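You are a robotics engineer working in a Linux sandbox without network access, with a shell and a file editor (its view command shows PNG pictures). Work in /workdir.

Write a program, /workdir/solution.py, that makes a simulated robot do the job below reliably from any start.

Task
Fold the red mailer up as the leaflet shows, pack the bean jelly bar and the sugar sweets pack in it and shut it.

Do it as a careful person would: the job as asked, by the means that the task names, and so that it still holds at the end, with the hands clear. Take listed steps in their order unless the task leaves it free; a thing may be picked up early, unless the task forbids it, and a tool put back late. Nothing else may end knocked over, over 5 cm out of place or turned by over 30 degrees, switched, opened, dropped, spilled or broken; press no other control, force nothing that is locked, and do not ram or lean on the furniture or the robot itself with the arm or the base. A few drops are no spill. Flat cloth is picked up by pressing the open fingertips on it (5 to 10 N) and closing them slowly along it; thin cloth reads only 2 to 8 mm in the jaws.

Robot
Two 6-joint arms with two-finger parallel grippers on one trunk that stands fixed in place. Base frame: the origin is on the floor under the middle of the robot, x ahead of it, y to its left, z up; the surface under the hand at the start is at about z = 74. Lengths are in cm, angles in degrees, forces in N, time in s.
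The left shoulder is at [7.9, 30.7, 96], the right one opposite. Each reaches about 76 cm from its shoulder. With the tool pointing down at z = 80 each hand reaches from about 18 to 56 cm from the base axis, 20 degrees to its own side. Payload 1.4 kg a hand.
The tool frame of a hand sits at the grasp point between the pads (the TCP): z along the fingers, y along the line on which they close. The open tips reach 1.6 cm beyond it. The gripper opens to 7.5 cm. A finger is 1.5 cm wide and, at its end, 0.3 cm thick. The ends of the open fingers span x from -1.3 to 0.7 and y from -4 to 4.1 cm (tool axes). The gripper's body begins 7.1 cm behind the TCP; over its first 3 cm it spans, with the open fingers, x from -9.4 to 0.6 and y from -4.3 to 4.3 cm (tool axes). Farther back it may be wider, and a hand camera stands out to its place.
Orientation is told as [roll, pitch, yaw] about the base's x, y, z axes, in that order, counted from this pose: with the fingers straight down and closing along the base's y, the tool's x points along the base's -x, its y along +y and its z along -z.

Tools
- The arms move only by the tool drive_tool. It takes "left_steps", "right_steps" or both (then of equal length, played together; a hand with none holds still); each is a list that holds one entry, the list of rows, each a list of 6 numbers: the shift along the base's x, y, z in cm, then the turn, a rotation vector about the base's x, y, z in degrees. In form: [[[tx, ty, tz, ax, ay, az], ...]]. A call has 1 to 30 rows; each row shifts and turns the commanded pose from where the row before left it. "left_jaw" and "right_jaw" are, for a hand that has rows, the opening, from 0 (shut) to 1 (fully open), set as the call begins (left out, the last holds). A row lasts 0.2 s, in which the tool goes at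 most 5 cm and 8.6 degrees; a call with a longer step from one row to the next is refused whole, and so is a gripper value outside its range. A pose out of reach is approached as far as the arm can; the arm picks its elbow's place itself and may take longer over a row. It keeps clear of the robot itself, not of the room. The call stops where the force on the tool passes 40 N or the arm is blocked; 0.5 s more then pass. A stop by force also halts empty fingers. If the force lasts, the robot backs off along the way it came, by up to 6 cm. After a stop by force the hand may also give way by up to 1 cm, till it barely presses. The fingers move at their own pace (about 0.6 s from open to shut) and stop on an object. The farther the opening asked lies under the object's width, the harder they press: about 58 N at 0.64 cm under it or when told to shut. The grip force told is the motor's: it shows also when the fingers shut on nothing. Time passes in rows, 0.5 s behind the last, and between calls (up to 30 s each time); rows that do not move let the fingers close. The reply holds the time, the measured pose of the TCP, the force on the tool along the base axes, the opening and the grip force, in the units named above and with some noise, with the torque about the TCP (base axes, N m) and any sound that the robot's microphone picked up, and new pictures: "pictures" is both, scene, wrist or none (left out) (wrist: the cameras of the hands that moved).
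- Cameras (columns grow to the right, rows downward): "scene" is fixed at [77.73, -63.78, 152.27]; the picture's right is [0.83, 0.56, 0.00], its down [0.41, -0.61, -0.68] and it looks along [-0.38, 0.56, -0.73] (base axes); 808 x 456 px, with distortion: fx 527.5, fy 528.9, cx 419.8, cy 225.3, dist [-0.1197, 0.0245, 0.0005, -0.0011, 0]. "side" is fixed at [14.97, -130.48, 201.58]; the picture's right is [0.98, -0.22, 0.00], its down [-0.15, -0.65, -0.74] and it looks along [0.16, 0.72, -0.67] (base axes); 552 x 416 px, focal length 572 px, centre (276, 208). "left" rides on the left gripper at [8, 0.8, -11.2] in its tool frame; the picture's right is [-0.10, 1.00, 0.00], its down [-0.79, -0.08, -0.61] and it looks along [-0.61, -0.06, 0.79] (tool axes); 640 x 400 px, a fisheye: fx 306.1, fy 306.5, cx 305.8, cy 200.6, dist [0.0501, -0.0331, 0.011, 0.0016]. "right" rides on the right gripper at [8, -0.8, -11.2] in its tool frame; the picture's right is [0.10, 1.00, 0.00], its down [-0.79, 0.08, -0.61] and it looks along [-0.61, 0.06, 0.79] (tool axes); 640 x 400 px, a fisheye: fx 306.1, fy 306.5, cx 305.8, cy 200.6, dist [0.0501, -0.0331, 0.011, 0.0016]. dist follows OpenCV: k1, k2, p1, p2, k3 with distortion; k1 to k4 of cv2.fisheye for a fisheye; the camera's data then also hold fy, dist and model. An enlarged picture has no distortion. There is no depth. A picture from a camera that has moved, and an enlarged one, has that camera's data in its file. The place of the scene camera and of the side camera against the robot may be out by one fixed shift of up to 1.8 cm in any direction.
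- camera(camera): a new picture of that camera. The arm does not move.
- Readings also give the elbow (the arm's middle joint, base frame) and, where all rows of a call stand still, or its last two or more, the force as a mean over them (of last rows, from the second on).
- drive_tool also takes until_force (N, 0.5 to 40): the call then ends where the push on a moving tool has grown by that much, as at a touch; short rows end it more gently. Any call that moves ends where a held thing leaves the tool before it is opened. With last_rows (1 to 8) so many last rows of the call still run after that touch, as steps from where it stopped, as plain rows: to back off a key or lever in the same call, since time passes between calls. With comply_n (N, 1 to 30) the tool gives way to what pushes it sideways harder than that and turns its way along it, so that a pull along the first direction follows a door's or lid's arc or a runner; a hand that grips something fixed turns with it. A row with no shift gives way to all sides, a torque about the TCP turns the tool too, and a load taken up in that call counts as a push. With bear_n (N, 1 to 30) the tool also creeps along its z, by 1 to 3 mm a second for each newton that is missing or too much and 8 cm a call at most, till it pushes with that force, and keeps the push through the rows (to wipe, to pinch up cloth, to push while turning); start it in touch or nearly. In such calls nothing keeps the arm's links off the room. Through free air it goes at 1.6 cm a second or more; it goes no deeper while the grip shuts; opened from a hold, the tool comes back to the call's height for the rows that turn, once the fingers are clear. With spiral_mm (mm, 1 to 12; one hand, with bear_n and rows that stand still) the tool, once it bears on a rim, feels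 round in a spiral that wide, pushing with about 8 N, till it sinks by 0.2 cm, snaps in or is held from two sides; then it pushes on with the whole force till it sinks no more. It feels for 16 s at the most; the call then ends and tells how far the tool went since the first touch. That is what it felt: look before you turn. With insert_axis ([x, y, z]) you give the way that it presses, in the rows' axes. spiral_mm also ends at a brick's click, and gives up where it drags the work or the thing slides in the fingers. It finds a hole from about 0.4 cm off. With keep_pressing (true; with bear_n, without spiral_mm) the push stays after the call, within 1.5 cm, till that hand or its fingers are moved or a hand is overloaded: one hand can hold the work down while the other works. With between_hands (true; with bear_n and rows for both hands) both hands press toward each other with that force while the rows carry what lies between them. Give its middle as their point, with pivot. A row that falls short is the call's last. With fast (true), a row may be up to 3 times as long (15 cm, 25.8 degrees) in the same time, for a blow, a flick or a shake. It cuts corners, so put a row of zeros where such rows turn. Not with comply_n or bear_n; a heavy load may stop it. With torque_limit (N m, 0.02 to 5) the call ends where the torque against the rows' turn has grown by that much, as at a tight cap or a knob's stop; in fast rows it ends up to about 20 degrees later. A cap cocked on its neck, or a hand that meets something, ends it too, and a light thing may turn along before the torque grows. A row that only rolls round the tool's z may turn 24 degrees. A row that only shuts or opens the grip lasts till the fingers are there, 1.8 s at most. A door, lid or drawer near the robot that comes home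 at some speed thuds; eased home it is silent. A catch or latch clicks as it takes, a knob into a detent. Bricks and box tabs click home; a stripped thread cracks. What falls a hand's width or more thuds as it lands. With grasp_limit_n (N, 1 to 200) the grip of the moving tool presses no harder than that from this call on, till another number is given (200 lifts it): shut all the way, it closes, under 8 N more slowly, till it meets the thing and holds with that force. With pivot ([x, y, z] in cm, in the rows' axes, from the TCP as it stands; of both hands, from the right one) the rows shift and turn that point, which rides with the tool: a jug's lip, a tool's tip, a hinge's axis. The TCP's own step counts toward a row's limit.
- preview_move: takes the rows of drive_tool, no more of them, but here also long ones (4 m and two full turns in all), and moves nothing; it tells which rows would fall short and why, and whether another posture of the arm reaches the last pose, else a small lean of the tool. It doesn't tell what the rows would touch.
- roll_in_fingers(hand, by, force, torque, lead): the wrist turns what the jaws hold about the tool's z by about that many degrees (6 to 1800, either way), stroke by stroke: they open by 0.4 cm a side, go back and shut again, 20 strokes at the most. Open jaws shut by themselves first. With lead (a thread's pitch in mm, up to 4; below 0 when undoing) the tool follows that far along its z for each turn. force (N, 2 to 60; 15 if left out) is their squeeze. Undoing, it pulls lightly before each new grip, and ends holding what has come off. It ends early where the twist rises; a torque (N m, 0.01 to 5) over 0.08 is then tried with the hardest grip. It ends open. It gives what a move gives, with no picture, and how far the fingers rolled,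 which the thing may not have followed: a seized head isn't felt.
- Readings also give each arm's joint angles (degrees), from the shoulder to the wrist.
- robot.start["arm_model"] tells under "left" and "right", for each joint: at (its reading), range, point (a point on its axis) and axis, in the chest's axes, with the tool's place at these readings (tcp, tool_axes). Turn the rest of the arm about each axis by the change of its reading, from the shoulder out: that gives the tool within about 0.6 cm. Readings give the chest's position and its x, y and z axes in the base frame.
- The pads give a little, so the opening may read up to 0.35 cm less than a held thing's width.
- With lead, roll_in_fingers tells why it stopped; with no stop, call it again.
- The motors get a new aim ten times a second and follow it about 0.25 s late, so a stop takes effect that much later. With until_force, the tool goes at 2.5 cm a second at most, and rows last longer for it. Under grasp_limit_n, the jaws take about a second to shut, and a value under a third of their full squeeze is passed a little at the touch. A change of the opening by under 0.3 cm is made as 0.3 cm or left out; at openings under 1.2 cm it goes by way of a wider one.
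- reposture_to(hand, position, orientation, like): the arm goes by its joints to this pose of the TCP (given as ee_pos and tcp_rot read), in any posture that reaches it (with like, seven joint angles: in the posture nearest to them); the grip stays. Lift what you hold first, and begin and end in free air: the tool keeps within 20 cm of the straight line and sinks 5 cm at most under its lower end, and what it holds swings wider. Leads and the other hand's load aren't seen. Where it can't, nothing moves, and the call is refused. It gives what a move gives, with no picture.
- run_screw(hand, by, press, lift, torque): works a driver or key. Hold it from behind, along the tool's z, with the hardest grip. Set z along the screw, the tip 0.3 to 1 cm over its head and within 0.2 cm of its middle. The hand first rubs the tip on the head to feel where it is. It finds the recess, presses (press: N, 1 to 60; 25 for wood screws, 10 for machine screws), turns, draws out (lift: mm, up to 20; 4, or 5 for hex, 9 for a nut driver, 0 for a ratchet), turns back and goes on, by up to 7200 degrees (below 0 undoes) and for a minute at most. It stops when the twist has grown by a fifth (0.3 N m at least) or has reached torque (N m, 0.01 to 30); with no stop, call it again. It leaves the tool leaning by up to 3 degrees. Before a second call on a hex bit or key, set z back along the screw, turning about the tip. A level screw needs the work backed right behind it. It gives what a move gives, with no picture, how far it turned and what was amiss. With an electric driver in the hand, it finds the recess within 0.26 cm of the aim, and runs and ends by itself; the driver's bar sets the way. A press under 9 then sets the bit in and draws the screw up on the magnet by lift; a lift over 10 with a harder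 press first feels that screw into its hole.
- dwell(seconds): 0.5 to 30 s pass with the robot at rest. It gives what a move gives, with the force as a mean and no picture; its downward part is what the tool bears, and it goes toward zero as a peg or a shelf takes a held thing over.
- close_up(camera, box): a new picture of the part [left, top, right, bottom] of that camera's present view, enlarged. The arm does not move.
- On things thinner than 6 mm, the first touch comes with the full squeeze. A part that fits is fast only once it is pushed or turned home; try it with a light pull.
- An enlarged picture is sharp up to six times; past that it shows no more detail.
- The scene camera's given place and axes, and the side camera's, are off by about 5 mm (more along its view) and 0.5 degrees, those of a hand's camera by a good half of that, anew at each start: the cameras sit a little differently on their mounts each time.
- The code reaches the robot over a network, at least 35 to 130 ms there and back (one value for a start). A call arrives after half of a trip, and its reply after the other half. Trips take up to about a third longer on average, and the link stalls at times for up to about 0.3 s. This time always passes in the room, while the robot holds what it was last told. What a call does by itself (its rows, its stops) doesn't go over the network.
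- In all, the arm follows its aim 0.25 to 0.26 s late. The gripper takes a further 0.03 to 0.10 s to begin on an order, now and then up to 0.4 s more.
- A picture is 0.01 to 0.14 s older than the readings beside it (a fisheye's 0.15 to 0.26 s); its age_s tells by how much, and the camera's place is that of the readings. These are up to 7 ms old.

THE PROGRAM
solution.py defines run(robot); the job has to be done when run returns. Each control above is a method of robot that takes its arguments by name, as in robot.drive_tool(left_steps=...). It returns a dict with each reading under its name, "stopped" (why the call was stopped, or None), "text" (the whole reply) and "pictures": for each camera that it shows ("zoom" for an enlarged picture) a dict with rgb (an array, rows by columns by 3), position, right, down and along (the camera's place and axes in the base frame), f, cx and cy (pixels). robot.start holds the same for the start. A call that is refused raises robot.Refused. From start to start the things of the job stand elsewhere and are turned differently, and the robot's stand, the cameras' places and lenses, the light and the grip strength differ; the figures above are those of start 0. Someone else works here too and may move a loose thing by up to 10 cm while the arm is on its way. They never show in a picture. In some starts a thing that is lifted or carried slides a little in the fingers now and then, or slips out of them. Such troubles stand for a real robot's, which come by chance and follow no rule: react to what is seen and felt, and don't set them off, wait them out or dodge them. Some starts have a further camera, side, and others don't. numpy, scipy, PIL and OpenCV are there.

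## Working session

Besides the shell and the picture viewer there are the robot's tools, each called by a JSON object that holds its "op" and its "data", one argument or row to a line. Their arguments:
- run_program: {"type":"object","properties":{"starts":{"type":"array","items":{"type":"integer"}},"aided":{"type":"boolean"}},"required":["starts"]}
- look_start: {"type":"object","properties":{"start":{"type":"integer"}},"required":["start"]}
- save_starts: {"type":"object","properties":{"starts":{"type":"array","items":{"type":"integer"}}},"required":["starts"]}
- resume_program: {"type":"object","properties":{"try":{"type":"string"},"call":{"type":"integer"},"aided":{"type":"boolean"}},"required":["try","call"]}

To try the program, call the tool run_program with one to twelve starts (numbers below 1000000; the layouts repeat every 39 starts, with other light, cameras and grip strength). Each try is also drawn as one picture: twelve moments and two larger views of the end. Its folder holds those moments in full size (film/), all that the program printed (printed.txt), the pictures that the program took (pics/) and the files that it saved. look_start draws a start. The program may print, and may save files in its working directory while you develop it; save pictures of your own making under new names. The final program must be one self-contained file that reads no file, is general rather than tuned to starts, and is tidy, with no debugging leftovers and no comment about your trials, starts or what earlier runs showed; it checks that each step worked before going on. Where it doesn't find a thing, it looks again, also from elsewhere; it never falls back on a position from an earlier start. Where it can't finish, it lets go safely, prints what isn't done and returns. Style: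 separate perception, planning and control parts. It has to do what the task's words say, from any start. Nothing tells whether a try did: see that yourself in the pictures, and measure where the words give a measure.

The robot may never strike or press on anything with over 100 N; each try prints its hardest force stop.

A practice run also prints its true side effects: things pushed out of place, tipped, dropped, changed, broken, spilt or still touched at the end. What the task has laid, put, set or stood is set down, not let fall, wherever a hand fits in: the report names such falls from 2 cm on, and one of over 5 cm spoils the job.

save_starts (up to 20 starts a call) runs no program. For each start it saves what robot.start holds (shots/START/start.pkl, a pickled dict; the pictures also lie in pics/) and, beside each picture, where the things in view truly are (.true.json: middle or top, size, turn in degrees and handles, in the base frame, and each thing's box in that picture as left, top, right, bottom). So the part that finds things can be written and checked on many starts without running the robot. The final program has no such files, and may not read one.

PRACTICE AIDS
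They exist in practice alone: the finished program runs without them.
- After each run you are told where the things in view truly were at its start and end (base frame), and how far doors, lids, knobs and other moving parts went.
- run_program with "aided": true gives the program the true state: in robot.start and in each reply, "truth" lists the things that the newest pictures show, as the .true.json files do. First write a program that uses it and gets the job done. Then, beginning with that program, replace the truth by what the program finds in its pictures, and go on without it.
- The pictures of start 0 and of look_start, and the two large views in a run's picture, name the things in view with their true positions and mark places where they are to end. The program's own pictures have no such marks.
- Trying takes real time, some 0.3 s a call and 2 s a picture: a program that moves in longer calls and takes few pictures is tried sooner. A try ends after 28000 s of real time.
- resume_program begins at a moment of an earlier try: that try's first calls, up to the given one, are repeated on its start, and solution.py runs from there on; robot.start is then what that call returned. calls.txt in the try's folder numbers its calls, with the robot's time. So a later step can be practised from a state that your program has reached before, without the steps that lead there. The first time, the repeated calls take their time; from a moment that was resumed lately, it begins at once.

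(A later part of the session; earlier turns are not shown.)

```bash
cd /workdir/dev; cat -n i_job.py | sed -n 1,370p
```

```text
     1	
     2	
     3	# ----------------------------------------------------------------------------
     4	# The job: each step is tried until the pictures show that it has worked
     5	# ----------------------------------------------------------------------------
     6	RAISED = 38.0
     7	UPRIGHT = {"back": 88.0, "lid": 4.0, "tuck": 0.0}
     8	SPRUNG = {"outerR": 52.0, "rimR": 45.0, "innerR": 68.0}
     9	
    10	
    11	class Crew:
    12	    """What the steps share: coming to the work, holding it, leaving it and trying again."""
    13	
    14	    def __init__(self, robot):
    15	        self.estimate = Estimate()
    16	        self.hands = Hands(robot, self.estimate)
    17	        self.eyes = Eyes(robot, self.hands, self.estimate)
    18	        self.holder, self.holding, self.way_out = None, None, None
    19	
    20	    @property
    21	    def pose(self):
    22	        return self.estimate.pose
    23	
    24	    def angle(self, name, side="right"):
    25	        return self.estimate.angles[named(side, name)]
    26	
    27	    def expect(self, side, doubt, **angles):
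    28	        self.estimate.expect(doubt, **{named(side, name): angle for name, angle in angles.items()})
    29	
    30	    def persist(self, what, act, done, tries=3):
    31	        """Act, with the number of the try, until done."""
    32	        for count in range(tries):
    33	            if done():
    34	                return
    35	            try:
    36	                act(count)
    37	            except Mishap:
    38	                self.back_off()
    39	                self.estimate.loosen(np.r_[1.5, 1.5, 5.0, [12.0 * (name not in self.eyes.locked) for name in NAMES]])
    40	                self.eyes.look(*SIDES)
    41	        if not done():
    42	            raise GiveUp(what)
    43	
    44	    def travel(self, side, goal, gap=None):
    45	        boxes = [(item.outline(pose).min(0), item.outline(pose).max(0) + item.size[2] * EZ)
    46	                 for item, pose in self.eyes.places.items()]
    47	        self.hands.travel(side, goal, gap, boxes)
    48	
    49	    def is_parked(self, side):
    50	        return np.linalg.norm(self.hands.miss(side, parked(side))) < 3.0
    51	
    52	    def park(self, *sides):
    53	        for side in sides:
    54	            if not self.is_parked(side):
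    55	                self.travel(side, parked(side))
    56	
    57	    def come_to(self, side, gap, plan):
    58	        """Go to the first goal of a plan, look, and follow the plan as it then stands."""
    59	        for _ in range(3):
    60	            self.travel(side, plan()[0], gap)
    61	            self.eyes.look(side)
    62	            if np.linalg.norm(self.hands.miss(side, plan()[0])) < 2.0:
    63	                break
    64	        self.hands.move({side: plan()}, 1.3, hold=1)
    65	        self.hands.settle(side)
    66	        if np.linalg.norm(self.hands.miss(side, plan()[-1])) > 1.3:
    67	            raise Mishap("the hand is held up on its way in")
    68	
    69	    def leave(self, side, gap=None, shift=None):
    70	        """Let go, draw the hand back (or shift it in the mailer's frame) and park it."""
    71	        here = Goal(self.hands.aim(side))
    72	        self.hands.move({side: here})
    73	        if gap:
    74	            self.hands.open(side, gap)
    75	        clear = here.raised(0.0 if gap else 0.7)
    76	        away = clear.drawn_back(6.0) if shift is None else clear.shifted(Stage(self.pose, side).axes @ shift)
    77	        ways = [away, clear.drawn_back(3.0).raised(3.0), clear.shifted((2.0, 0.0, 4.0))]
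    78	        self.hands.move({side: [clear, max(ways, key=lambda way: min(slack_of(self.estimate, side, [way]), 0.0))]}, 2.0)
    79	        self.park(side)
    80	
    81	    def release(self):
    82	        if self.holder:
    83	            side, self.holder, self.holding = self.holder, None, None
    84	            self.leave(side, **self.way_out)
    85	
    86	    def free_hands(self):
    87	        self.park(*(side for side in SIDES if side != self.holder))
    88	        self.release()
    89	
    90	    def back_off(self):
    91	        """Get both hands clear, from wherever they were stopped."""
    92	        for side in sorted(SIDES, key=lambda side: side == self.holder):
    93	            for _ in range(3):
    94	                if not self.is_parked(side):
    95	                    with suppress(Mishap):
    96	                        gap = self.hands.gap(side)
    97	                        self.hands.ease(side)
    98	                        self.leave(side, min(OPENING, gap + 2.0) if gap > 0.1 else None)
    99	            with suppress(Mishap):
   100	                self.park(side)
   101	        self.holder = self.holding = None
   102	
   103	    def begin_hold(self, side, how, **way_out):
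   104	        """Whether a hand has yet to take up a hold; if so, both hands are freed for it."""
   105	        if self.holding == (side, how):
   106	            return False
   107	        self.free_hands()
   108	        self.holder, self.holding, self.way_out = side, (side, how), way_out
   109	        return True
   110	
   111	    def press(self, side, place, force=22.0, **way_out):
   112	        if self.begin_hold(side, place, **way_out):
   113	            self.come_to(side, 0.0, lambda: place(self.pose, side).raised(0.7).from_behind(5.0))
   114	            goal = place(self.pose, side)
   115	            self.hands.move({side: [goal, goal.giving(-force * EZ)]}, 0.8, hold=1)
   116	
   117	    def grip_card(self, side, plan):
   118	        self.come_to(side, 5.5, lambda: plan().from_behind(5.0))
   119	        self.hands.grip(side, 58)
   120	        if not 0.08 < self.hands.gap(side) < 0.6:
   121	            raise Mishap("the card is not in the fingers")
   122	
   123	    def fold(self, side, push, short, top, stand_off, stride, seconds=0):
   124	        """Push a flap round to an angle and let it spring back."""
   125	        def goal(angle, load=0.0):
   126	            return push.goal(self.pose, side, self.estimate.angles, angle, load)
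   127	
   128	        self.come_to(side, 0.0, lambda: goal(self.angle(push.hinge, side) - short).from_behind(stand_off))
   129	        rest = self.angle(push.hinge, side)
   130	        route = [goal(a, 0.02 + 0.8 * strain(a, rest)) for a in np.linspace(rest, top, 2 + int((top - rest) / stride))]
   131	        self.hands.push(side, route + route[-1:], 3.0)
   132	        self.hands.dwell(seconds)
   133	        end = max(set_after(top) + 6.0 * (seconds > 0), rest + 8.0)
   134	        self.hands.move({side: [goal(a, 0.6 * strain(a, end)) for a in np.linspace(top, end - 20.0, 7)[1:]]}, 1.5, hold=1)
   135	        self.hands.move({side: Goal(self.hands.aim(side)).drawn_back(6.0)}, 2.0, hold=1)
   136	        self.expect(side, 8.0, **{push.hinge: end})
   137	        self.eyes.look(side, **{named(side, push.hinge): rest})
   138	
   139	
   140	class Job(Crew):
   141	    blank_place = BLANK_POSE
   142	
   143	    # -- getting ready
   144	    def survey(self):
   145	        try:
   146	            self.eyes.search(((16.0, 28.0), 180.0))
   147	        except Mishap:
   148	            self.park(*SIDES)
   149	            self.eyes.search(((20.0, 36.0), 180.0))
   150	        self.tune_arms(slice(0, 6))
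   151	
   152	    def tune_arms(self, views):
   153	        self.park(*SIDES)
   154	        for side in SIDES:
   155	            for goal in tuning_views(side)[views]:
   156	                self.hands.move({side: goal}, 4.0, by_joints=True, hold=2)
   157	                self.eyes.tune(side)
   158	            self.park(side)
   159	
   160	    def locate(self, item):
   161	        """Find an item near where it was, else anywhere, else from other places, else half hidden in the tray."""
   162	        eyes, known = self.eyes, self.eyes.places.get(item)
   163	        if known is not None and eyes.find(item, (nearer_hand(known), *eyes.fixed), known[:2, 3], 12.0, 0.6):
   164	            return
   165	        if eyes.find(item, (*eyes.fixed, *SIDES)):
   166	            return
   167	        views = [view for pair in zip(*([(side, goal) for goal in lookouts(side)] for side in SIDES)) for view in pair]
   168	        if known is not None:
   169	            views.sort(key=lambda view: pose_error(view[1].pose, known)[0])
   170	        for side, goal in views:
   171	            self.travel(side, goal, OPENING)
   172	            found = eyes.find(item, (side, *eyes.fixed))
   173	            self.park(side)
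   174	            if found:
   175	                return
   176	        self.travel("left", lookouts("left")[-1], OPENING)
   177	        found = eyes.find(item, ("left", *eyes.fixed), self.pose[:2, 3], 4.0, 0.52)
   178	        self.park("left")
   179	        if not found:
   180	            raise GiveUp("find the " + item.name)
   181	
   182	    def handy(self, item):
   183	        pose = self.eyes.places[item]
   184	        return best_grip(self.estimate, nearer_hand(pose), pose, 0.5) is not None
   185	
   186	    def take(self, item, most):
   187	        """Grip an item, leaning by no more than so much, and lift it a little; returns the hand and its lean."""
   188	        side, places = nearer_hand(self.eyes.places[item]), self.eyes.places
   189	        for _ in range(6):
   190	            seen = places[item]
   191	            grip = best_grip(self.estimate, side, seen, most)
   192	            if grip is None:
   193	                route = rake_route(self.estimate, side, item, seen)
   194	                self.travel(side, route[0], OPENING)
   195	            else:
   196	                self.travel(side, item_grip(grip[0], side, grip[1]).drawn_back(5.0), OPENING)
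   197	            self.locate(item)
   198	            shift, turn = pose_error(places[item], seen)
   199	            if shift > 1.5 or turn > 10.0:
   200	                continue
   201	            if grip is None:
   202	                self.hands.move({side: rake_route(self.estimate, side, item, places[item])}, 1.5, hold=1)
   203	                self.locate(item)
   204	                continue
   205	            goal = item_grip(places[item] @ inverse(seen) @ grip[0], side, grip[1])
   206	            self.hands.move({side: goal.from_behind(3.5)}, 1.5, hold=1)
   207	            if self.hands.miss(side, goal)[2] < -0.6:
   208	                raise Mishap("a finger stands on the " + item.name)
   209	            self.hands.settle(side)
   210	            self.hands.grip(side, 5, rows=6)
   211	            self.hands.move({side: goal.raised(1.5)})
   212	            self.check_held(side, item)
   213	            return side, grip[1]
   214	        raise Mishap("the " + item.name + " is not reached")
   215	
   216	    def check_held(self, side, item):
   217	        if abs(self.hands.gap(side) - item.size[1]) > 0.5:
   218	            raise Mishap("the " + item.name + " is not in the fingers")
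   219	
   220	    def set_down(self, side, item, goal, gap):
   221	        self.hands.settle(side)
   222	        self.check_held(side, item)
   223	        self.hands.move({side: goal.giving(-EZ)}, 0.5, hold=1)
   224	        self.hands.open(side, gap)
   225	
   226	    def set_aside(self, item):
   227	        try:
   228	            side, lean = self.take(item, 0.8)
   229	            spot = spot_aside(item, side, self.pose)
   230	            goal = item_grip(spot, side, lean)
   231	            self.hands.carry(side, goal.raised(1.5))
   232	            self.set_down(side, item, goal, OPENING)
   233	            self.eyes.places[item] = spot
   234	            self.hands.move({side: goal.drawn_back(6.0)}, 2.0, hold=1)
   235	        except Mishap:
   236	            self.back_off()
   237	        self.locate(item)
   238	        self.park(*SIDES)
   239	
   240	    def clear_table(self):
   241	        for item in (BAR, PACK):
   242	            self.locate(item)
   243	        for item in (BAR, PACK):
   244	            self.persist("set the " + item.name + " aside", lambda _: self.set_aside(item),
   245	                         lambda: self.handy(item) and not in_the_way(item, self.eyes.places[item], self.pose), 4)
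   246	
   247	    def drag(self, _=None):
   248	        """One stroke with the fingertips of both hands on the flat blank."""
   249	        def plan():
   250	            stroke = drag_stroke(self.pose, self.blank_place)
   251	            return stroke, {side: drag_route(self.estimate, side, *stroke) for side in SIDES}
   252	
   253	        for _ in range(3):
   254	            routes = plan()[1]
   255	            self.hands.move({side: routes[side][0].raised(8.0) for side in SIDES}, 4.0, dict.fromkeys(SIDES, 0.0),
   256	                            by_joints=True, hold=1)
   257	            self.eyes.look(*SIDES)
   258	            (centres, turns), routes = plan()
   259	            if all(np.linalg.norm(self.hands.miss(side, routes[side][0].raised(8.0))) < 3.0 for side in SIDES):
   260	                break
   261	        self.hands.move({side: [routes[side][0].raised(z) for z in (6.0, 0.7)] for side in SIDES}, 2.0, hold=1)
   262	        self.hands.settle(*SIDES)
   263	        self.hands.move(routes, 1.2, hold=2)
   264	        ends = {side: Goal(self.hands.pose(side)) for side in SIDES}
   265	        self.hands.move({side: [end.giving(-DRAG_FORCE * EZ), end, end.raised(8.0)] for side, end in ends.items()},
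   266	                        2.0, hold=1)
   267	        turn = turns[-1] - turns[0]
   268	        turned = turn_about(centres[0], EZ * (turn - np.clip(0.5 * turn, -DRAG_PLAY, DRAG_PLAY)))
   269	        self.estimate.expect_at(frame(None, centres[-1] - centres[0]) @ turned @ self.pose, 1.5, 6.0)
   270	        self.eyes.look(*SIDES)
   271	
   272	    def line_up(self):
   273	        if not lined_up(self.pose, self.blank_place):
   274	            self.free_hands()
   275	            self.persist("turn the blank", self.drag, lambda: lined_up(self.pose, self.blank_place), 16)
   276	            self.tune_arms(slice(1, 5))
   277	        for _ in range(2):
   278	            if nearer_beam(self.pose, self.blank_place) > 0.5:
   279	                self.free_hands()
   280	                self.drag()
   281	
   282	    # -- front and back walls
   283	    def front_edge_height(self):
   284	        return apply(self.estimate.frames()["front"], (0.0, -LID_Y, 0.0))[2] - TABLE
   285	
   286	    def raise_floor(self, count):
   287	        """With the back wall held down, take the floor up by the front edge and bend it far over."""
   288	        side, hands = "right", self.hands
   289	        if self.angle("floor") < 12.0:
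   290	            self.line_up()
   291	        self.press("left", hold_on_back_wall, shift=(5.0, 5.0, 2.6))
   292	        self.eyes.locked.discard("floor")
   293	        if self.front_edge_height() < 1.1 + 0.3 * count:
   294	            squeeze = min(6.8 + 0.7 * count, 8.5)
   295	            self.come_to(side, OPENING,
   296	                         lambda: [floor_flap(self.pose, side).catch(squeeze, 8.0)[0].raised(z) for z in (9.0, 0.7)])
   297	            flap = floor_flap(self.pose, side)
   298	            hands.move({side: flap.catch(squeeze, 8.0)}, 0.5, hold=1)
   299	            hands.move({side: flap.lift(squeeze, 8.0, 33.0)}, 0.8, hold=1)
   300	            hands.move({side: [flap.goal(24.0, 8.0, inward=4.0), flap.goal(16.0, 8.0, short=2.5)]}, hold=1)
   301	            self.expect(side, 3.0, floor=4.0)
   302	            self.expect(side, 7.0, front=6.0)
   303	        self.come_to(side, OPENING, lambda: floor_flap(self.pose, side, self.angle("front")).wedge()[:2])
   304	        if self.front_edge_height() < 1.1:
   305	            return
   306	        flap = floor_flap(self.pose, side, self.angle("front") + 8.0)
   307	        hands.move({side: flap.wedge()[2:]}, 0.8, hold=1)
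   308	        rise = [flap.leaned_on(a, min(1.0, a / 20.0)) for a in np.linspace(10.0, 120.0, 12)]
   309	        hands.move({side: rise[:4]}, 1.2, hold=1)
   310	        if hands.miss(side, rise[3]) @ unit(rise[3].force) > 1.3:
   311	            hands.move({side: [rise[1], rise[0], flap.wedge()[1]]}, 1.2)
   312	            self.blank_place = nudged(self.blank_place, 1.2 - nearer_beam(self.pose, self.blank_place), 0.0, 0.0)
   313	            raise Mishap("the side flap catches under the beam")
   314	        self.expect(side, 25.0, floor=60.0)
   315	        hands.move({side: rise[4:]}, 1.2, hold=2)
   316	        self.expect(side, 25.0, floor=120.0)
   317	        self.release()
   318	        hands.move({side: [flap.leaned_on(a) for a in (126.0, 132.0)]}, 1.2, hold=4)
   319	        hands.dwell(60)
   320	        hands.move({side: [flap.leaned_on(a, strain(a, 90.0)) for a in np.arange(125.0, 70.0, -10.0)]}, 1.5, hold=1)
   321	        self.expect(side, 8.0, floor=78.0)
   322	        self.leave(side, shift=(0.0, -2.0, 5.0))
   323	        self.eyes.look(*SIDES, floor=20.0)
   324	
   325	    def raise_front(self, _):
   326	        """Bring the floor down again by the front wall, which raises the back one, and bend the front wall far in."""
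   327	        side, hands = "right", self.hands
   328	        self.grip_card(side, lambda: front_grip(self.pose, side, *within_reach(self.angle("floor"), self.angle("front"))))
   329	        route, start = [], self.pose
   330	        if self.angle("floor") > 20.0:
   331	            route, start = lowering_route(self.pose, side, self.angle("floor"), self.angle("front")), LOWERING_POSE
   332	        hands.move({side: route + sliding_route(start, BENDING_POSE, side, 90.0, 1.0)}, 1.3, hold=1)
   333	        self.estimate.expect_at(BENDING_POSE, 1.5, 4.0)
   334	        self.expect(side, 0.1, floor=0.0)
   335	        self.expect(side, 8.0, front=87.0, back=75.0, lid=2.0)
   336	        self.eyes.locked.add("floor")
   337	        hands.move({side: [front_grip(BENDING_POSE, side, -1.0, a, 1.0) for a in (105.0, 120.0, 135.0, 150.0)]},
   338	                   1.2, hold=3)
   339	        hands.dwell(90)
   340	        hands.move({side: [front_grip(BENDING_POSE, side, 0.0, a, strain(a, 88.0)) for a in (130.0, 110.0, 95.0)]}, 1.5)
   341	        self.expect(side, 6.0, back=56.0)
   342	        self.expect(side, 4.0, front_earL=-12.0, front_earR=-12.0)
   343	        self.slide_home(side, BENDING_POSE, 88.0)
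   344	
   345	    def slide_home(self, side, start, front):
   346	        route = sliding_route(start, TRAY_POSE, side, front, 0.15) + [front_grip(TRAY_POSE, side, 0.0, front)]
   347	        self.hands.move({side: route}, 1.5, hold=2)
   348	        self.estimate.expect_at(TRAY_POSE, 1.0, 3.0)
   349	        self.leave(side, 3.0)
   350	        self.eyes.look(*SIDES)
   351	
   352	    def recentre(self):
   353	        """Take the mailer back to its place by its front wall, if it has wandered."""
   354	        shift, turn = pose_error(self.pose, TRAY_POSE)
   355	        if shift > 3.5 or turn > 8.0:
   356	            self.free_hands()
   357	            side = "left" if self.pose[1, 3] > 4.0 else "right"
   358	            self.grip_card(side, lambda: front_grip(self.pose, side, 0.0, self.angle("front")))
   359	            self.slide_home(side, self.pose, self.angle("front"))
   360	
   361	    def fold_walls(self):
   362	        self.persist("bend the back crease", self.raise_floor, lambda: self.angle("floor") > 62.0, 5)
   363	        self.persist("bend the front crease", self.raise_front,
   364	                     lambda: self.angle("floor") < 5.0 and self.angle("front") > 65.0 and self.angle("back") > 35.0)
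   365	
   366	    # -- ears
   367	    def hold_floor(self, side):
   368	        self.recentre()
   369	        self.press(side, hold_on_floor)
   370	
```

```bash
cd /workdir/dev; cat -n i_job.py | sed -n 371,710p
```

```text
   371	    def straighten(self, side, wall):
   372	        """Push a wall upright; it then springs back only as far as its crease's set lets it."""
   373	        short, rest = {"front": (12.0, 88.0), "back": (5.0, 78.0)}[wall]
   374	
   375	        def goal(angle, load=0.0):
   376	            return WALL_PUSH[wall].goal(self.pose, side, self.estimate.angles, angle, load)
   377	
   378	        self.come_to(side, 0.0, lambda: goal(self.angle(wall) - short).from_behind(5.0))
   379	        route = map(goal, np.linspace(self.angle(wall), 94.0, 4), (0.2, 0.6, 1.0, 1.3))
   380	        self.hands.move({side: list(route)}, 1.0, hold=4)
   381	        self.hands.move({side: [goal(rest - 2.0), *goal(rest - 12.0).from_behind(5.0)[::-1]]}, 1.5)
   382	        self.expect(side, 3.0, **{wall: rest})
   383	
   384	    def fold_ear(self, side, wall):
   385	        self.hold_floor(OTHER[side])
   386	        if wall == "back" and self.angle("back") < 73.0:
   387	            self.straighten(side, "back")
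   388	        self.expect(side, 7.0, **{wall: self.angle(wall) - 5.0})
   389	        self.fold(side, EAR_PUSH[wall], 22.0, 148.0, 6.0, 18.0, 15)
   390	
   391	    def fold_ears(self):
   392	        for side in SIDES:
   393	            for wall in ("front", "back"):
   394	                self.persist(f"fold the {side} {wall} ear in", lambda _: self.fold_ear(side, wall),
   395	                             lambda: self.angle(wall + "_earR", side) > 60.0)
   396	
   397	    # -- side walls
   398	    def edge_height(self, side):
   399	        return apply(own_frames(side, self.estimate.angles)["innerR"], (INNER_END, 0.0, 0.0))[2]
   400	
   401	    def lift_side(self, side, count):
   402	        """Curl the side flap's edge up, get a finger under it and bend its outer wall up."""
   403	        hands = self.hands
   404	        self.hold_floor(OTHER[side])
   405	        if self.edge_height(side) < 0.95:
   406	            squeeze = 7.0 + 0.7 * count
   407	            self.come_to(side, side_flap(self.pose, side).gap,
   408	                         lambda: [side_flap(self.pose, side).catch(squeeze, 13.0)[0].raised(z) for z in (9.0, 0.7)])
   409	            flap = side_flap(self.pose, side)
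   410	            catch, curl = flap.catch(squeeze, 13.0), curling_route(self.pose, side)
   411	            for route, step in ((catch[:1], 0.5), (catch[1:], 0.5), (flap.lift(squeeze, 13.0, 22.0), 0.6),
   412	                                (curl[:2], 0.6), (curl[2:], 1.0)):
   413	                hands.move({side: route}, step, hold=1)
   414	            self.expect(side, 7.0, rimR=13.0)
   415	            hands.move({side: under_side(self.pose, side, 26.0, 2.0)}, 1.5, {side: OPENING})
   416	        self.come_to(side, OPENING, lambda: [under_side(self.pose, side, x, z) for x, z in ((26.0, 2.0), (25.3, 0.7))])
   417	        if self.edge_height(side) < 0.95:
   418	            return
   419	        pose = self.pose
   420	        hands.move({side: [under_side(pose, side, 23.5, 0.7), under_side(pose, side, 19.2, 0.7, (-2.0, 0.0, 0.0))]},
   421	                   0.8, hold=1)
   422	        rim = self.angle("rimR", side)
   423	        up = [raise_side(pose, side, a, rim, 1.0) for a in (10.0, 25.0, 40.0, 55.0, 70.0, 82.0, 92.0, 92.0)]
   424	        hands.move({side: up[:4]}, 0.8)
   425	        hands.push(side, up[4:], 3.0)
   426	        hands.dwell(20)
   427	        down = [raise_side(pose, side, a, rim, load) for a, load in ((75.0, 0.6), (55.0, 0.2), (35.0, 0.0))]
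   428	        hands.move({side: down + [down[-1].drawn_back(9.0)]}, 1.5, hold=1)
   429	        self.expect(side, 7.0, outerR=46.0, rimR=rim + 2.0)
   430	        self.eyes.look(side, **{named(side, "outerR"): 0.0})
   431	
   432	    def hold_walls_upright(self, side):
   433	        """Stand the front wall up; then keep the back wall up by its lid, and bear down through both."""
   434	        if self.holding != (side, hold_on_lid):
   435	            self.hold_floor(side)
   436	            self.straighten(OTHER[side], "front")
   437	            if self.angle("back") < 73.0:
   438	                self.straighten(OTHER[side], "back")
   439	        if self.begin_hold(side, hold_on_lid, gap=3.5):
   440	            self.grip_card(side, lambda: hold_on_lid(self.pose, side, self.estimate.angles))
   441	        goal = hold_on_lid(self.pose, side, self.estimate.angles, **UPRIGHT)
   442	        self.hands.steer(side, [goal.giving(-down * EZ) for down in (2.0, 12.0, 12.0, 12.0)], 3.0)
   443	        self.expect(side, 2.0, **UPRIGHT)
   444	
   445	    def hold_side_wall(self, side):
   446	        if self.begin_hold(side, straddle, gap=3.0, shift=(0.0, -3.5, 7.0)):
   447	            self.come_to(side, 3.0, lambda: [*straddle(self.pose, side, 8.0).from_behind(3.0),
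   448	                                             straddle(self.pose, side, 2.5)])
   449	            self.hands.grip(side, 58)
   450	            self.hands.move({side: straddle(self.pose, side, 2.5, down=20.0)}, 0.6, hold=1)
   451	
   452	    def side_folds(self, side):
   453	        return [self.angle(name, side) for name in ("outerR", "rimR", "innerR")]
   454	
   455	    def roll_side(self, side):
   456	        """Stand a raised side up and bend its inner wall over the ears."""
   457	        def routes():
   458	            if self.angle("outerR", side) < RAISED - 3.0:
   459	                raise Mishap("the side has sunk")
   460	            return rolling_routes(self.pose, side, *self.side_folds(side))
   461	
   462	        self.come_to(side, OPENING, lambda: routes()[0][0].from_behind(4.0))
   463	        up, over = routes()
   464	        self.expect(side, 15.0, outerR=52.0, rimR=45.0, innerR=20.0)
   465	        self.hands.move({side: up[1:]}, 0.8, hold=1)
   466	        for goal, gap in over:
   467	            self.hands.move({side: goal}, 0.8 if gap == OPENING else 0.55, {side: gap}, hold=1)
   468	
   469	    def double_side(self, side):
   470	        """Come down astride the side, which turns its inner wall in, and squeeze the two walls together."""
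   471	        hands = self.hands
   472	        for z, down in ((4.4, 5.0), (3.2, 4.0), (1.5, 2.0), (0.55, 0.0)):
   473	            goal = straddle(self.pose, side, z, 3.4, down)
   474	            hands.move({side: goal}, 0.6, {side: 3.4}, hold=1)
   475	            if hands.miss(side, goal)[2] < -1.5:
   476	                raise Mishap("the inner wall does not go over")
   477	        self.expect(side, 12.0, **SPRUNG)
   478	        hands.move({side: straddle(self.pose, side, 0.55, 2.0)}, 0.3, {side: 0.0}, hold=2, grasp_limit_n=35)
   479	        hands.move({side: straddle(self.pose, side, 0.55)}, 0.5, hold=1)
   480	        if not 0.55 < hands.gap(side) < 1.5:
   481	            raise Mishap("the wall is not doubled")
   482	
   483	    def seat_tabs(self, side, clicked):
   484	        """Draw the inner wall down with the pads till its tabs click, then press on the wall's top."""
   485	        hands, pose = self.hands, self.pose
   486	        for squeeze in (16, 12, 20):
   487	            if not clicked():
   488	                hands.open(side, 1.8)
   489	                hands.move({side: straddle(pose, side, 3.5)}, hold=1)
   490	                hands.grip(side, squeeze)
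   491	                hands.move({side: straddle(pose, side, 2.5, down=27.0)}, 0.6, hold=2)
   492	                hands.ease(side)
   493	        hands.open(side, 2.2)
   494	        hands.move({side: [straddle(pose, side, 3.0), straddle(pose, side, 7.8)]}, 1.5)
   495	        self.expect(side, 1.0, front_earR=90.0, back_earR=90.0)
   496	        if clicked():
   497	            self.expect(side, 1.0, outerR=89.6, rimR=81.0, innerR=99.0)
   498	            self.eyes.look(side)
   499	        else:
   500	            self.expect(side, 6.0, outerR=88.0, rimR=68.0, innerR=95.0)
   501	            self.eyes.look(side, **{named(side, name): angle for name, angle in SPRUNG.items()})
   502	        pose = self.pose
   503	        if clicked() or self.angle("outerR", side) > 84.0:
   504	            hands.move({side: straddle(pose, side, 7.5, 1.5)}, jaws={side: 0.0}, hold=4)
   505	            hands.settle(side)
   506	            hands.move({side: straddle(pose, side, 6.55, 1.5, 19.0 if clicked() else 26.0)}, 0.6, hold=2)
   507	            hands.move({side: straddle(pose, side, 6.55, 1.5)})
   508	        hands.move({side: straddle(pose, side, 8.0).from_behind(6.0)[::-1]}, 1.5, hold=1)
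   509	
   510	    def fold_side(self, side, first, clicked):
   511	        self.persist(f"raise the {side} side", lambda count: self.lift_side(side, count),
   512	                     lambda: self.angle("outerR", side) > RAISED, 4)
   513	        if first:
   514	            self.hold_walls_upright(OTHER[side])
   515	        else:
   516	            self.hold_side_wall(OTHER[side])
   517	        if self.angle("outerR", side) > 78.0:
   518	            self.come_to(side, 3.4, lambda: straddle(self.pose, side, 8.0, 3.4).from_behind(3.0))
   519	        else:
   520	            self.roll_side(side)
   521	        self.double_side(side)
   522	        self.seat_tabs(side, clicked)
   523	
   524	    def lock_side(self, side, first):
   525	        def clicked():
   526	            return self.hands.clicks > clicks
   527	
   528	        clicks = self.hands.clicks
   529	        self.persist(f"lock the {side} side", lambda _: self.fold_side(side, first, clicked), clicked, 4)
   530	        self.expect(side, 0.3, outerR=89.6, rimR=87.0, innerR=93.0, front_earR=89.6, back_earR=89.6)
   531	        self.expect(side, 2.0 if first else 0.5, front=89.0, back=89.0)
   532	        self.eyes.locked |= {named(side, name + "R") for name in ("outer", "rim", "inner", "front_ear", "back_ear")}
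   533	
   534	    def fold_sides(self):
   535	        self.lock_side("right", True)
   536	        self.lock_side("left", False)
   537	        self.eyes.locked |= {"front", "back"}
   538	        self.free_hands()
   539	        self.eyes.look(*SIDES)
   540	
   541	    # -- packing
   542	    def packed(self, item):
   543	        corners = apply(inverse(self.pose), item.outline(self.eyes.places[item]))
   544	        return bool(np.all(np.abs(corners[:, :2]) < (HALF_WIDTH, HALF_DEPTH + 0.8)))
   545	
   546	    def lay_in(self, item):
   547	        self.recentre()
   548	        self.locate(item)
   549	        if self.packed(item):
   550	            return
   551	        if not self.handy(item):
   552	            self.set_aside(item)
   553	        side, lean = self.take(item, 0.5)
   554	        self.hands.carry(side, packing_route(self.pose, side, item, lean)[0])
   555	        self.eyes.look(side)
   556	        self.check_held(side, item)
   557	        route, bed = packing_route(self.pose, side, item, lean), bed_in_tray(self.pose, item)
   558	        self.hands.move({side: route[:4]}, 2.0, hold=1)
   559	        self.hands.move({side: route[4:]}, 1.2, hold=1)
   560	        self.estimate.filled = True
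   561	        self.set_down(side, item, item_grip(bed, side, lean), item.size[1] + 0.7)
   562	        self.hands.move({side: [route[3], route[2]]}, 1.2, hold=1)
   563	        self.eyes.places[item] = flat_pose(*bed[:2, 3], TABLE, heading(bed[:3, 0]))
   564	        self.eyes.find(item, (side,), bed[:2, 3], 3.0)
   565	        self.park(side)
   566	        self.eyes.look(side)
   567	
   568	    def pack(self):
   569	        for item in (BAR, PACK):
   570	            self.persist("lay the " + item.name + " in", lambda _: self.lay_in(item), lambda: self.packed(item), 4)
   571	
   572	    # -- wings and tuck flap
   573	    def hold_tuck(self, side, down):
   574	        if self.begin_hold(side, tuck_grip, gap=3.5):
   575	            self.grip_card(side, lambda: tuck_grip(self.pose, side, self.estimate.angles))
   576	            goal = tuck_grip(self.pose, side, self.estimate.angles).giving(-down * EZ, point=GRASP)
   577	            self.hands.move({side: goal}, 0.6, hold=1)
   578	
   579	    def fold_wing(self, side, count):
   580	        self.recentre()
   581	        self.hold_tuck(OTHER[side], 16.0 if side == "right" else 12.0)
   582	        self.fold(side, WING_PUSH, 15.0, 165.0, 3.5, 13.0, 30 * count)
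   583	
   584	    def bend_tuck(self, _):
   585	        """Turn the mailer by its tuck flap to where both hands reach it well, and bend the flap."""
   586	        side, hands = "right", self.hands
   587	        self.park("left")
   588	        self.hold_tuck(side, 12.0)
   589	        angles, lid = self.estimate.angles, self.angle("lid")
   590	
   591	        def goal(share, tuck):
   592	            load = strain(tuck, 0.0)
   593	            return tuck_grip(blend(self.pose, SHUTTING_POSE, share), side, angles, load,
   594	                             tuck=max(tuck, angles["tuck"]), lid=lid + (14.0 - lid) * load)
   595	
   596	        hands.move({side: [goal(s, 12.0 * s) for s in (0.0, 0.25, 0.5, 0.75, 1.0)]}, 1.2, hold=1)
   597	        self.estimate.expect_at(SHUTTING_POSE, 1.2, 3.0)
   598	        hands.move({side: [goal(1.0, a) for a in np.linspace(20.0, 66.0, 6)]}, 1.2, hold=3)
   599	        hands.move({side: [tuck_grip(SHUTTING_POSE, side, angles, strain(a, 35.0), lid=11.0, tuck=a)
   600	                           for a in (55.0, 45.0, 35.0)]}, 1.2, hold=1)
   601	        self.expect(side, 7.0, lid=10.0, tuck=30.0)
   602	        self.release()
   603	        self.eyes.look(*SIDES)
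   604	
   605	    def bend_lid_flaps(self):
   606	        for side in ("right", "left"):
   607	            self.persist(f"bend the {side} wing", lambda count: self.fold_wing(side, count),
   608	                         lambda: self.angle("wingR", side) > 80.0)
   609	        self.persist("bend the tuck flap", self.bend_tuck, lambda: self.angle("tuck") > 19.0)
   610	
   611	    # -- shutting
   612	    def lower_lid(self, _):
   613	        """Draw the lid down once, so that its wings enter and it stays half shut."""
   614	        side, hands = "right", self.hands
   615	
   616	        def goal(lid, more, load):
   617	            return on_tuck_face(self.pose, side, self.estimate.angles, lid, self.angle("tuck") + more, load)
   618	
   619	        self.free_hands()
   620	        self.come_to(side, 0.0, lambda: goal(self.angle("lid"), -14.0, 0.0).from_behind(4.0))
   621	        start = self.angle("lid")
   622	        for lid, more, load in ((start + 3.0, 8.0, 0.3), (25.0, 18.0, 0.9), (45.0, 18.0, 1.0), (62.0, 15.0, 1.0),
   623	                                (80.0, 12.0, 1.0)):
   624	            hands.move({side: goal(max(lid, start), more, load)}, hold=2)
   625	        back = [goal(65.0, 8.0, 0.6), goal(50.0, 2.0, 0.1), goal(40.0, -14.0, 0.0)]
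   626	        hands.move({side: back + [back[-1].drawn_back(5.0)]}, 1.2)
   627	        self.expect(side, 9.0, lid=42.0)
   628	        self.expect(side, 5.0, tuck=self.angle("tuck"), wingL=92.0, wingR=92.0)
   629	        self.park(side)
   630	        self.eyes.look(*SIDES)
   631	
   632	    def back_up(self, side):
   633	        if self.begin_hold(side, hold_behind, shift=(5.0, 4.0, 6.0)):
   634	            def plan():
   635	                goal, behind = hold_behind(self.pose, side).raised(0.7), self.pose[:3, 1]
   636	                return [goal.shifted(1.5 * behind).drawn_back(7.0), goal.shifted(0.6 * behind)]
   637	
   638	            self.come_to(side, 0.0, plan)
   639	            goal = hold_behind(self.pose, side)
   640	            self.hands.move({side: [goal.raised(0.4), goal.giving(-3.0 * EZ), goal.giving(-16.0 * EZ)]}, 0.7, hold=1)
   641	
   642	    def crease_tuck(self, _):
   643	        """Bend the tuck flap past square, with the other hand as a stop behind the mailer."""
   644	        side = "right"
   645	
   646	        def goal(lower, tuck, load):
   647	            return on_tuck_edge(self.pose, side, self.estimate.angles, self.angle("lid") - lower, tuck, load)
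   648	
   649	        def near():
   650	            start, out = goal(0.0, self.angle("tuck"), 0.0), -self.pose[:3, 1]
   651	            return [start.shifted(2.0 * out + 3.0 * EZ), start.shifted(1.5 * out)]
   652	
   653	        self.back_up("left")
   654	        self.come_to(side, 0.0, near)
   655	        rest = self.angle("tuck")
   656	        self.hands.move({side: goal(0.0, rest, 0.0)}, 0.8)
   657	        self.hands.steer(side, [goal(lower, a, strain(a, rest)) for lower, a in (
   658	            (2.0, 50.0), (4.0, 65.0), (5.0, 80.0), (5.0, 95.0), (4.0, 106.0), (4.0, 106.0))], 4.0)
   659	        route = [goal(4.0, a, strain(a, 58.0)) for a in (90.0, 75.0, 58.0)]
   660	        self.hands.move({side: route + [route[-1].shifted(EZ - 3.0 * self.pose[:3, 1])]}, 1.2, hold=1)
   661	        self.expect(side, 7.0, lid=self.angle("lid"), tuck=58.0)
   662	        self.eyes.look(side)
   663	
   664	    def tuck_in(self, _):
   665	        """Hold the tuck flap in while the lid comes down, so that it enters behind the front wall; press home."""
   666	        side, hands = "right", self.hands
   667	
   668	        def pinch(lid, tuck):
   669	            return pinch_tuck(self.pose, side, self.estimate.angles, lid, tuck, strain(tuck, self.angle("tuck")))
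   670	
   671	        if self.angle("lid") < 66.0:
   672	            self.back_up("left")
   673	            self.come_to(side, PINCH, lambda: pinch(self.angle("lid"), self.angle("tuck") - 14.0).from_behind(3.0))
   674	            lid, tuck = self.angle("lid"), self.angle("tuck")
   675	            hands.steer(side, [pinch(max(a, lid), max(b, tuck)) for a, b in (
   676	                (lid + 3.0, tuck + 3.0), (50.0, 75.0), (55.0, 92.0), (58.0, 107.0), (58.0, 107.0), (64.0, 107.0),
   677	                (70.0, 104.0))], 4.0)
   678	            upper = apply(inverse(self.estimate.frames(lid=70.0)["lid"]) @ hands.pose(side), TIP - EY * PINCH / 2)
   679	            y = float(np.clip(upper[1], TUCK_Y - 4.2, TUCK_Y - 2.5))
   680	        else:
   681	            y = TUCK_Y - 3.0
   682	            self.come_to(side, PINCH, lambda: on_lid(self.pose, side, self.estimate.angles, self.angle("lid") - 5.0,
   683	                                                     y, 0.0).from_behind(3.0))
   684	        hands.steer(side, [on_lid(self.pose, side, self.estimate.angles, lid, y, down) for lid, down in (
   685	            (74.0, 7.0), (79.0, 7.0), (84.0, 8.0), (90.0, 8.0), (91.0, 11.0))], 4.0)
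   686	        self.hands.move({side: hands.ease(side).drawn_back(8.0)})
   687	        self.expect(side, 5.0, lid=90.0, tuck=89.0, wingL=90.0, wingR=90.0)
   688	        self.free_hands()
   689	        self.eyes.look(*SIDES, lid=52.0, tuck=62.0)
   690	
   691	    def shut(self):
   692	        self.persist("bring the lid down", self.lower_lid, lambda: self.angle("lid") > 32.0)
   693	        self.persist("crease the tuck flap", self.crease_tuck, lambda: self.angle("tuck") > 47.0)
   694	        self.persist("tuck the lid in", self.tuck_in, lambda: self.angle("lid") > 86.0, 4)
   695	
   696	
   697	def run(robot):
   698	    job = Job(robot)
   699	    steps = [("find the mailer", job.survey), ("make room for it", job.clear_table),
   700	             ("fold the front and back walls up", job.fold_walls), ("fold the ears in", job.fold_ears),
   701	             ("fold the side walls", job.fold_sides), ("pack the sweets", job.pack),
   702	             ("bend the wings and the tuck flap", job.bend_lid_flaps), ("shut the lid", job.shut)]
   703	    for number, (_, step) in enumerate(steps):
   704	        try:
   705	            step()
   706	        except (GiveUp, Mishap, robot.Refused) as trouble:
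   707	            print(f"Stopped ({trouble}). Not done: " + ", ".join(what for what, _ in steps[number:]) + ".")
   708	            job.back_off()
   709	            return
   710	    print("The mailer is folded, packed and shut.")
```

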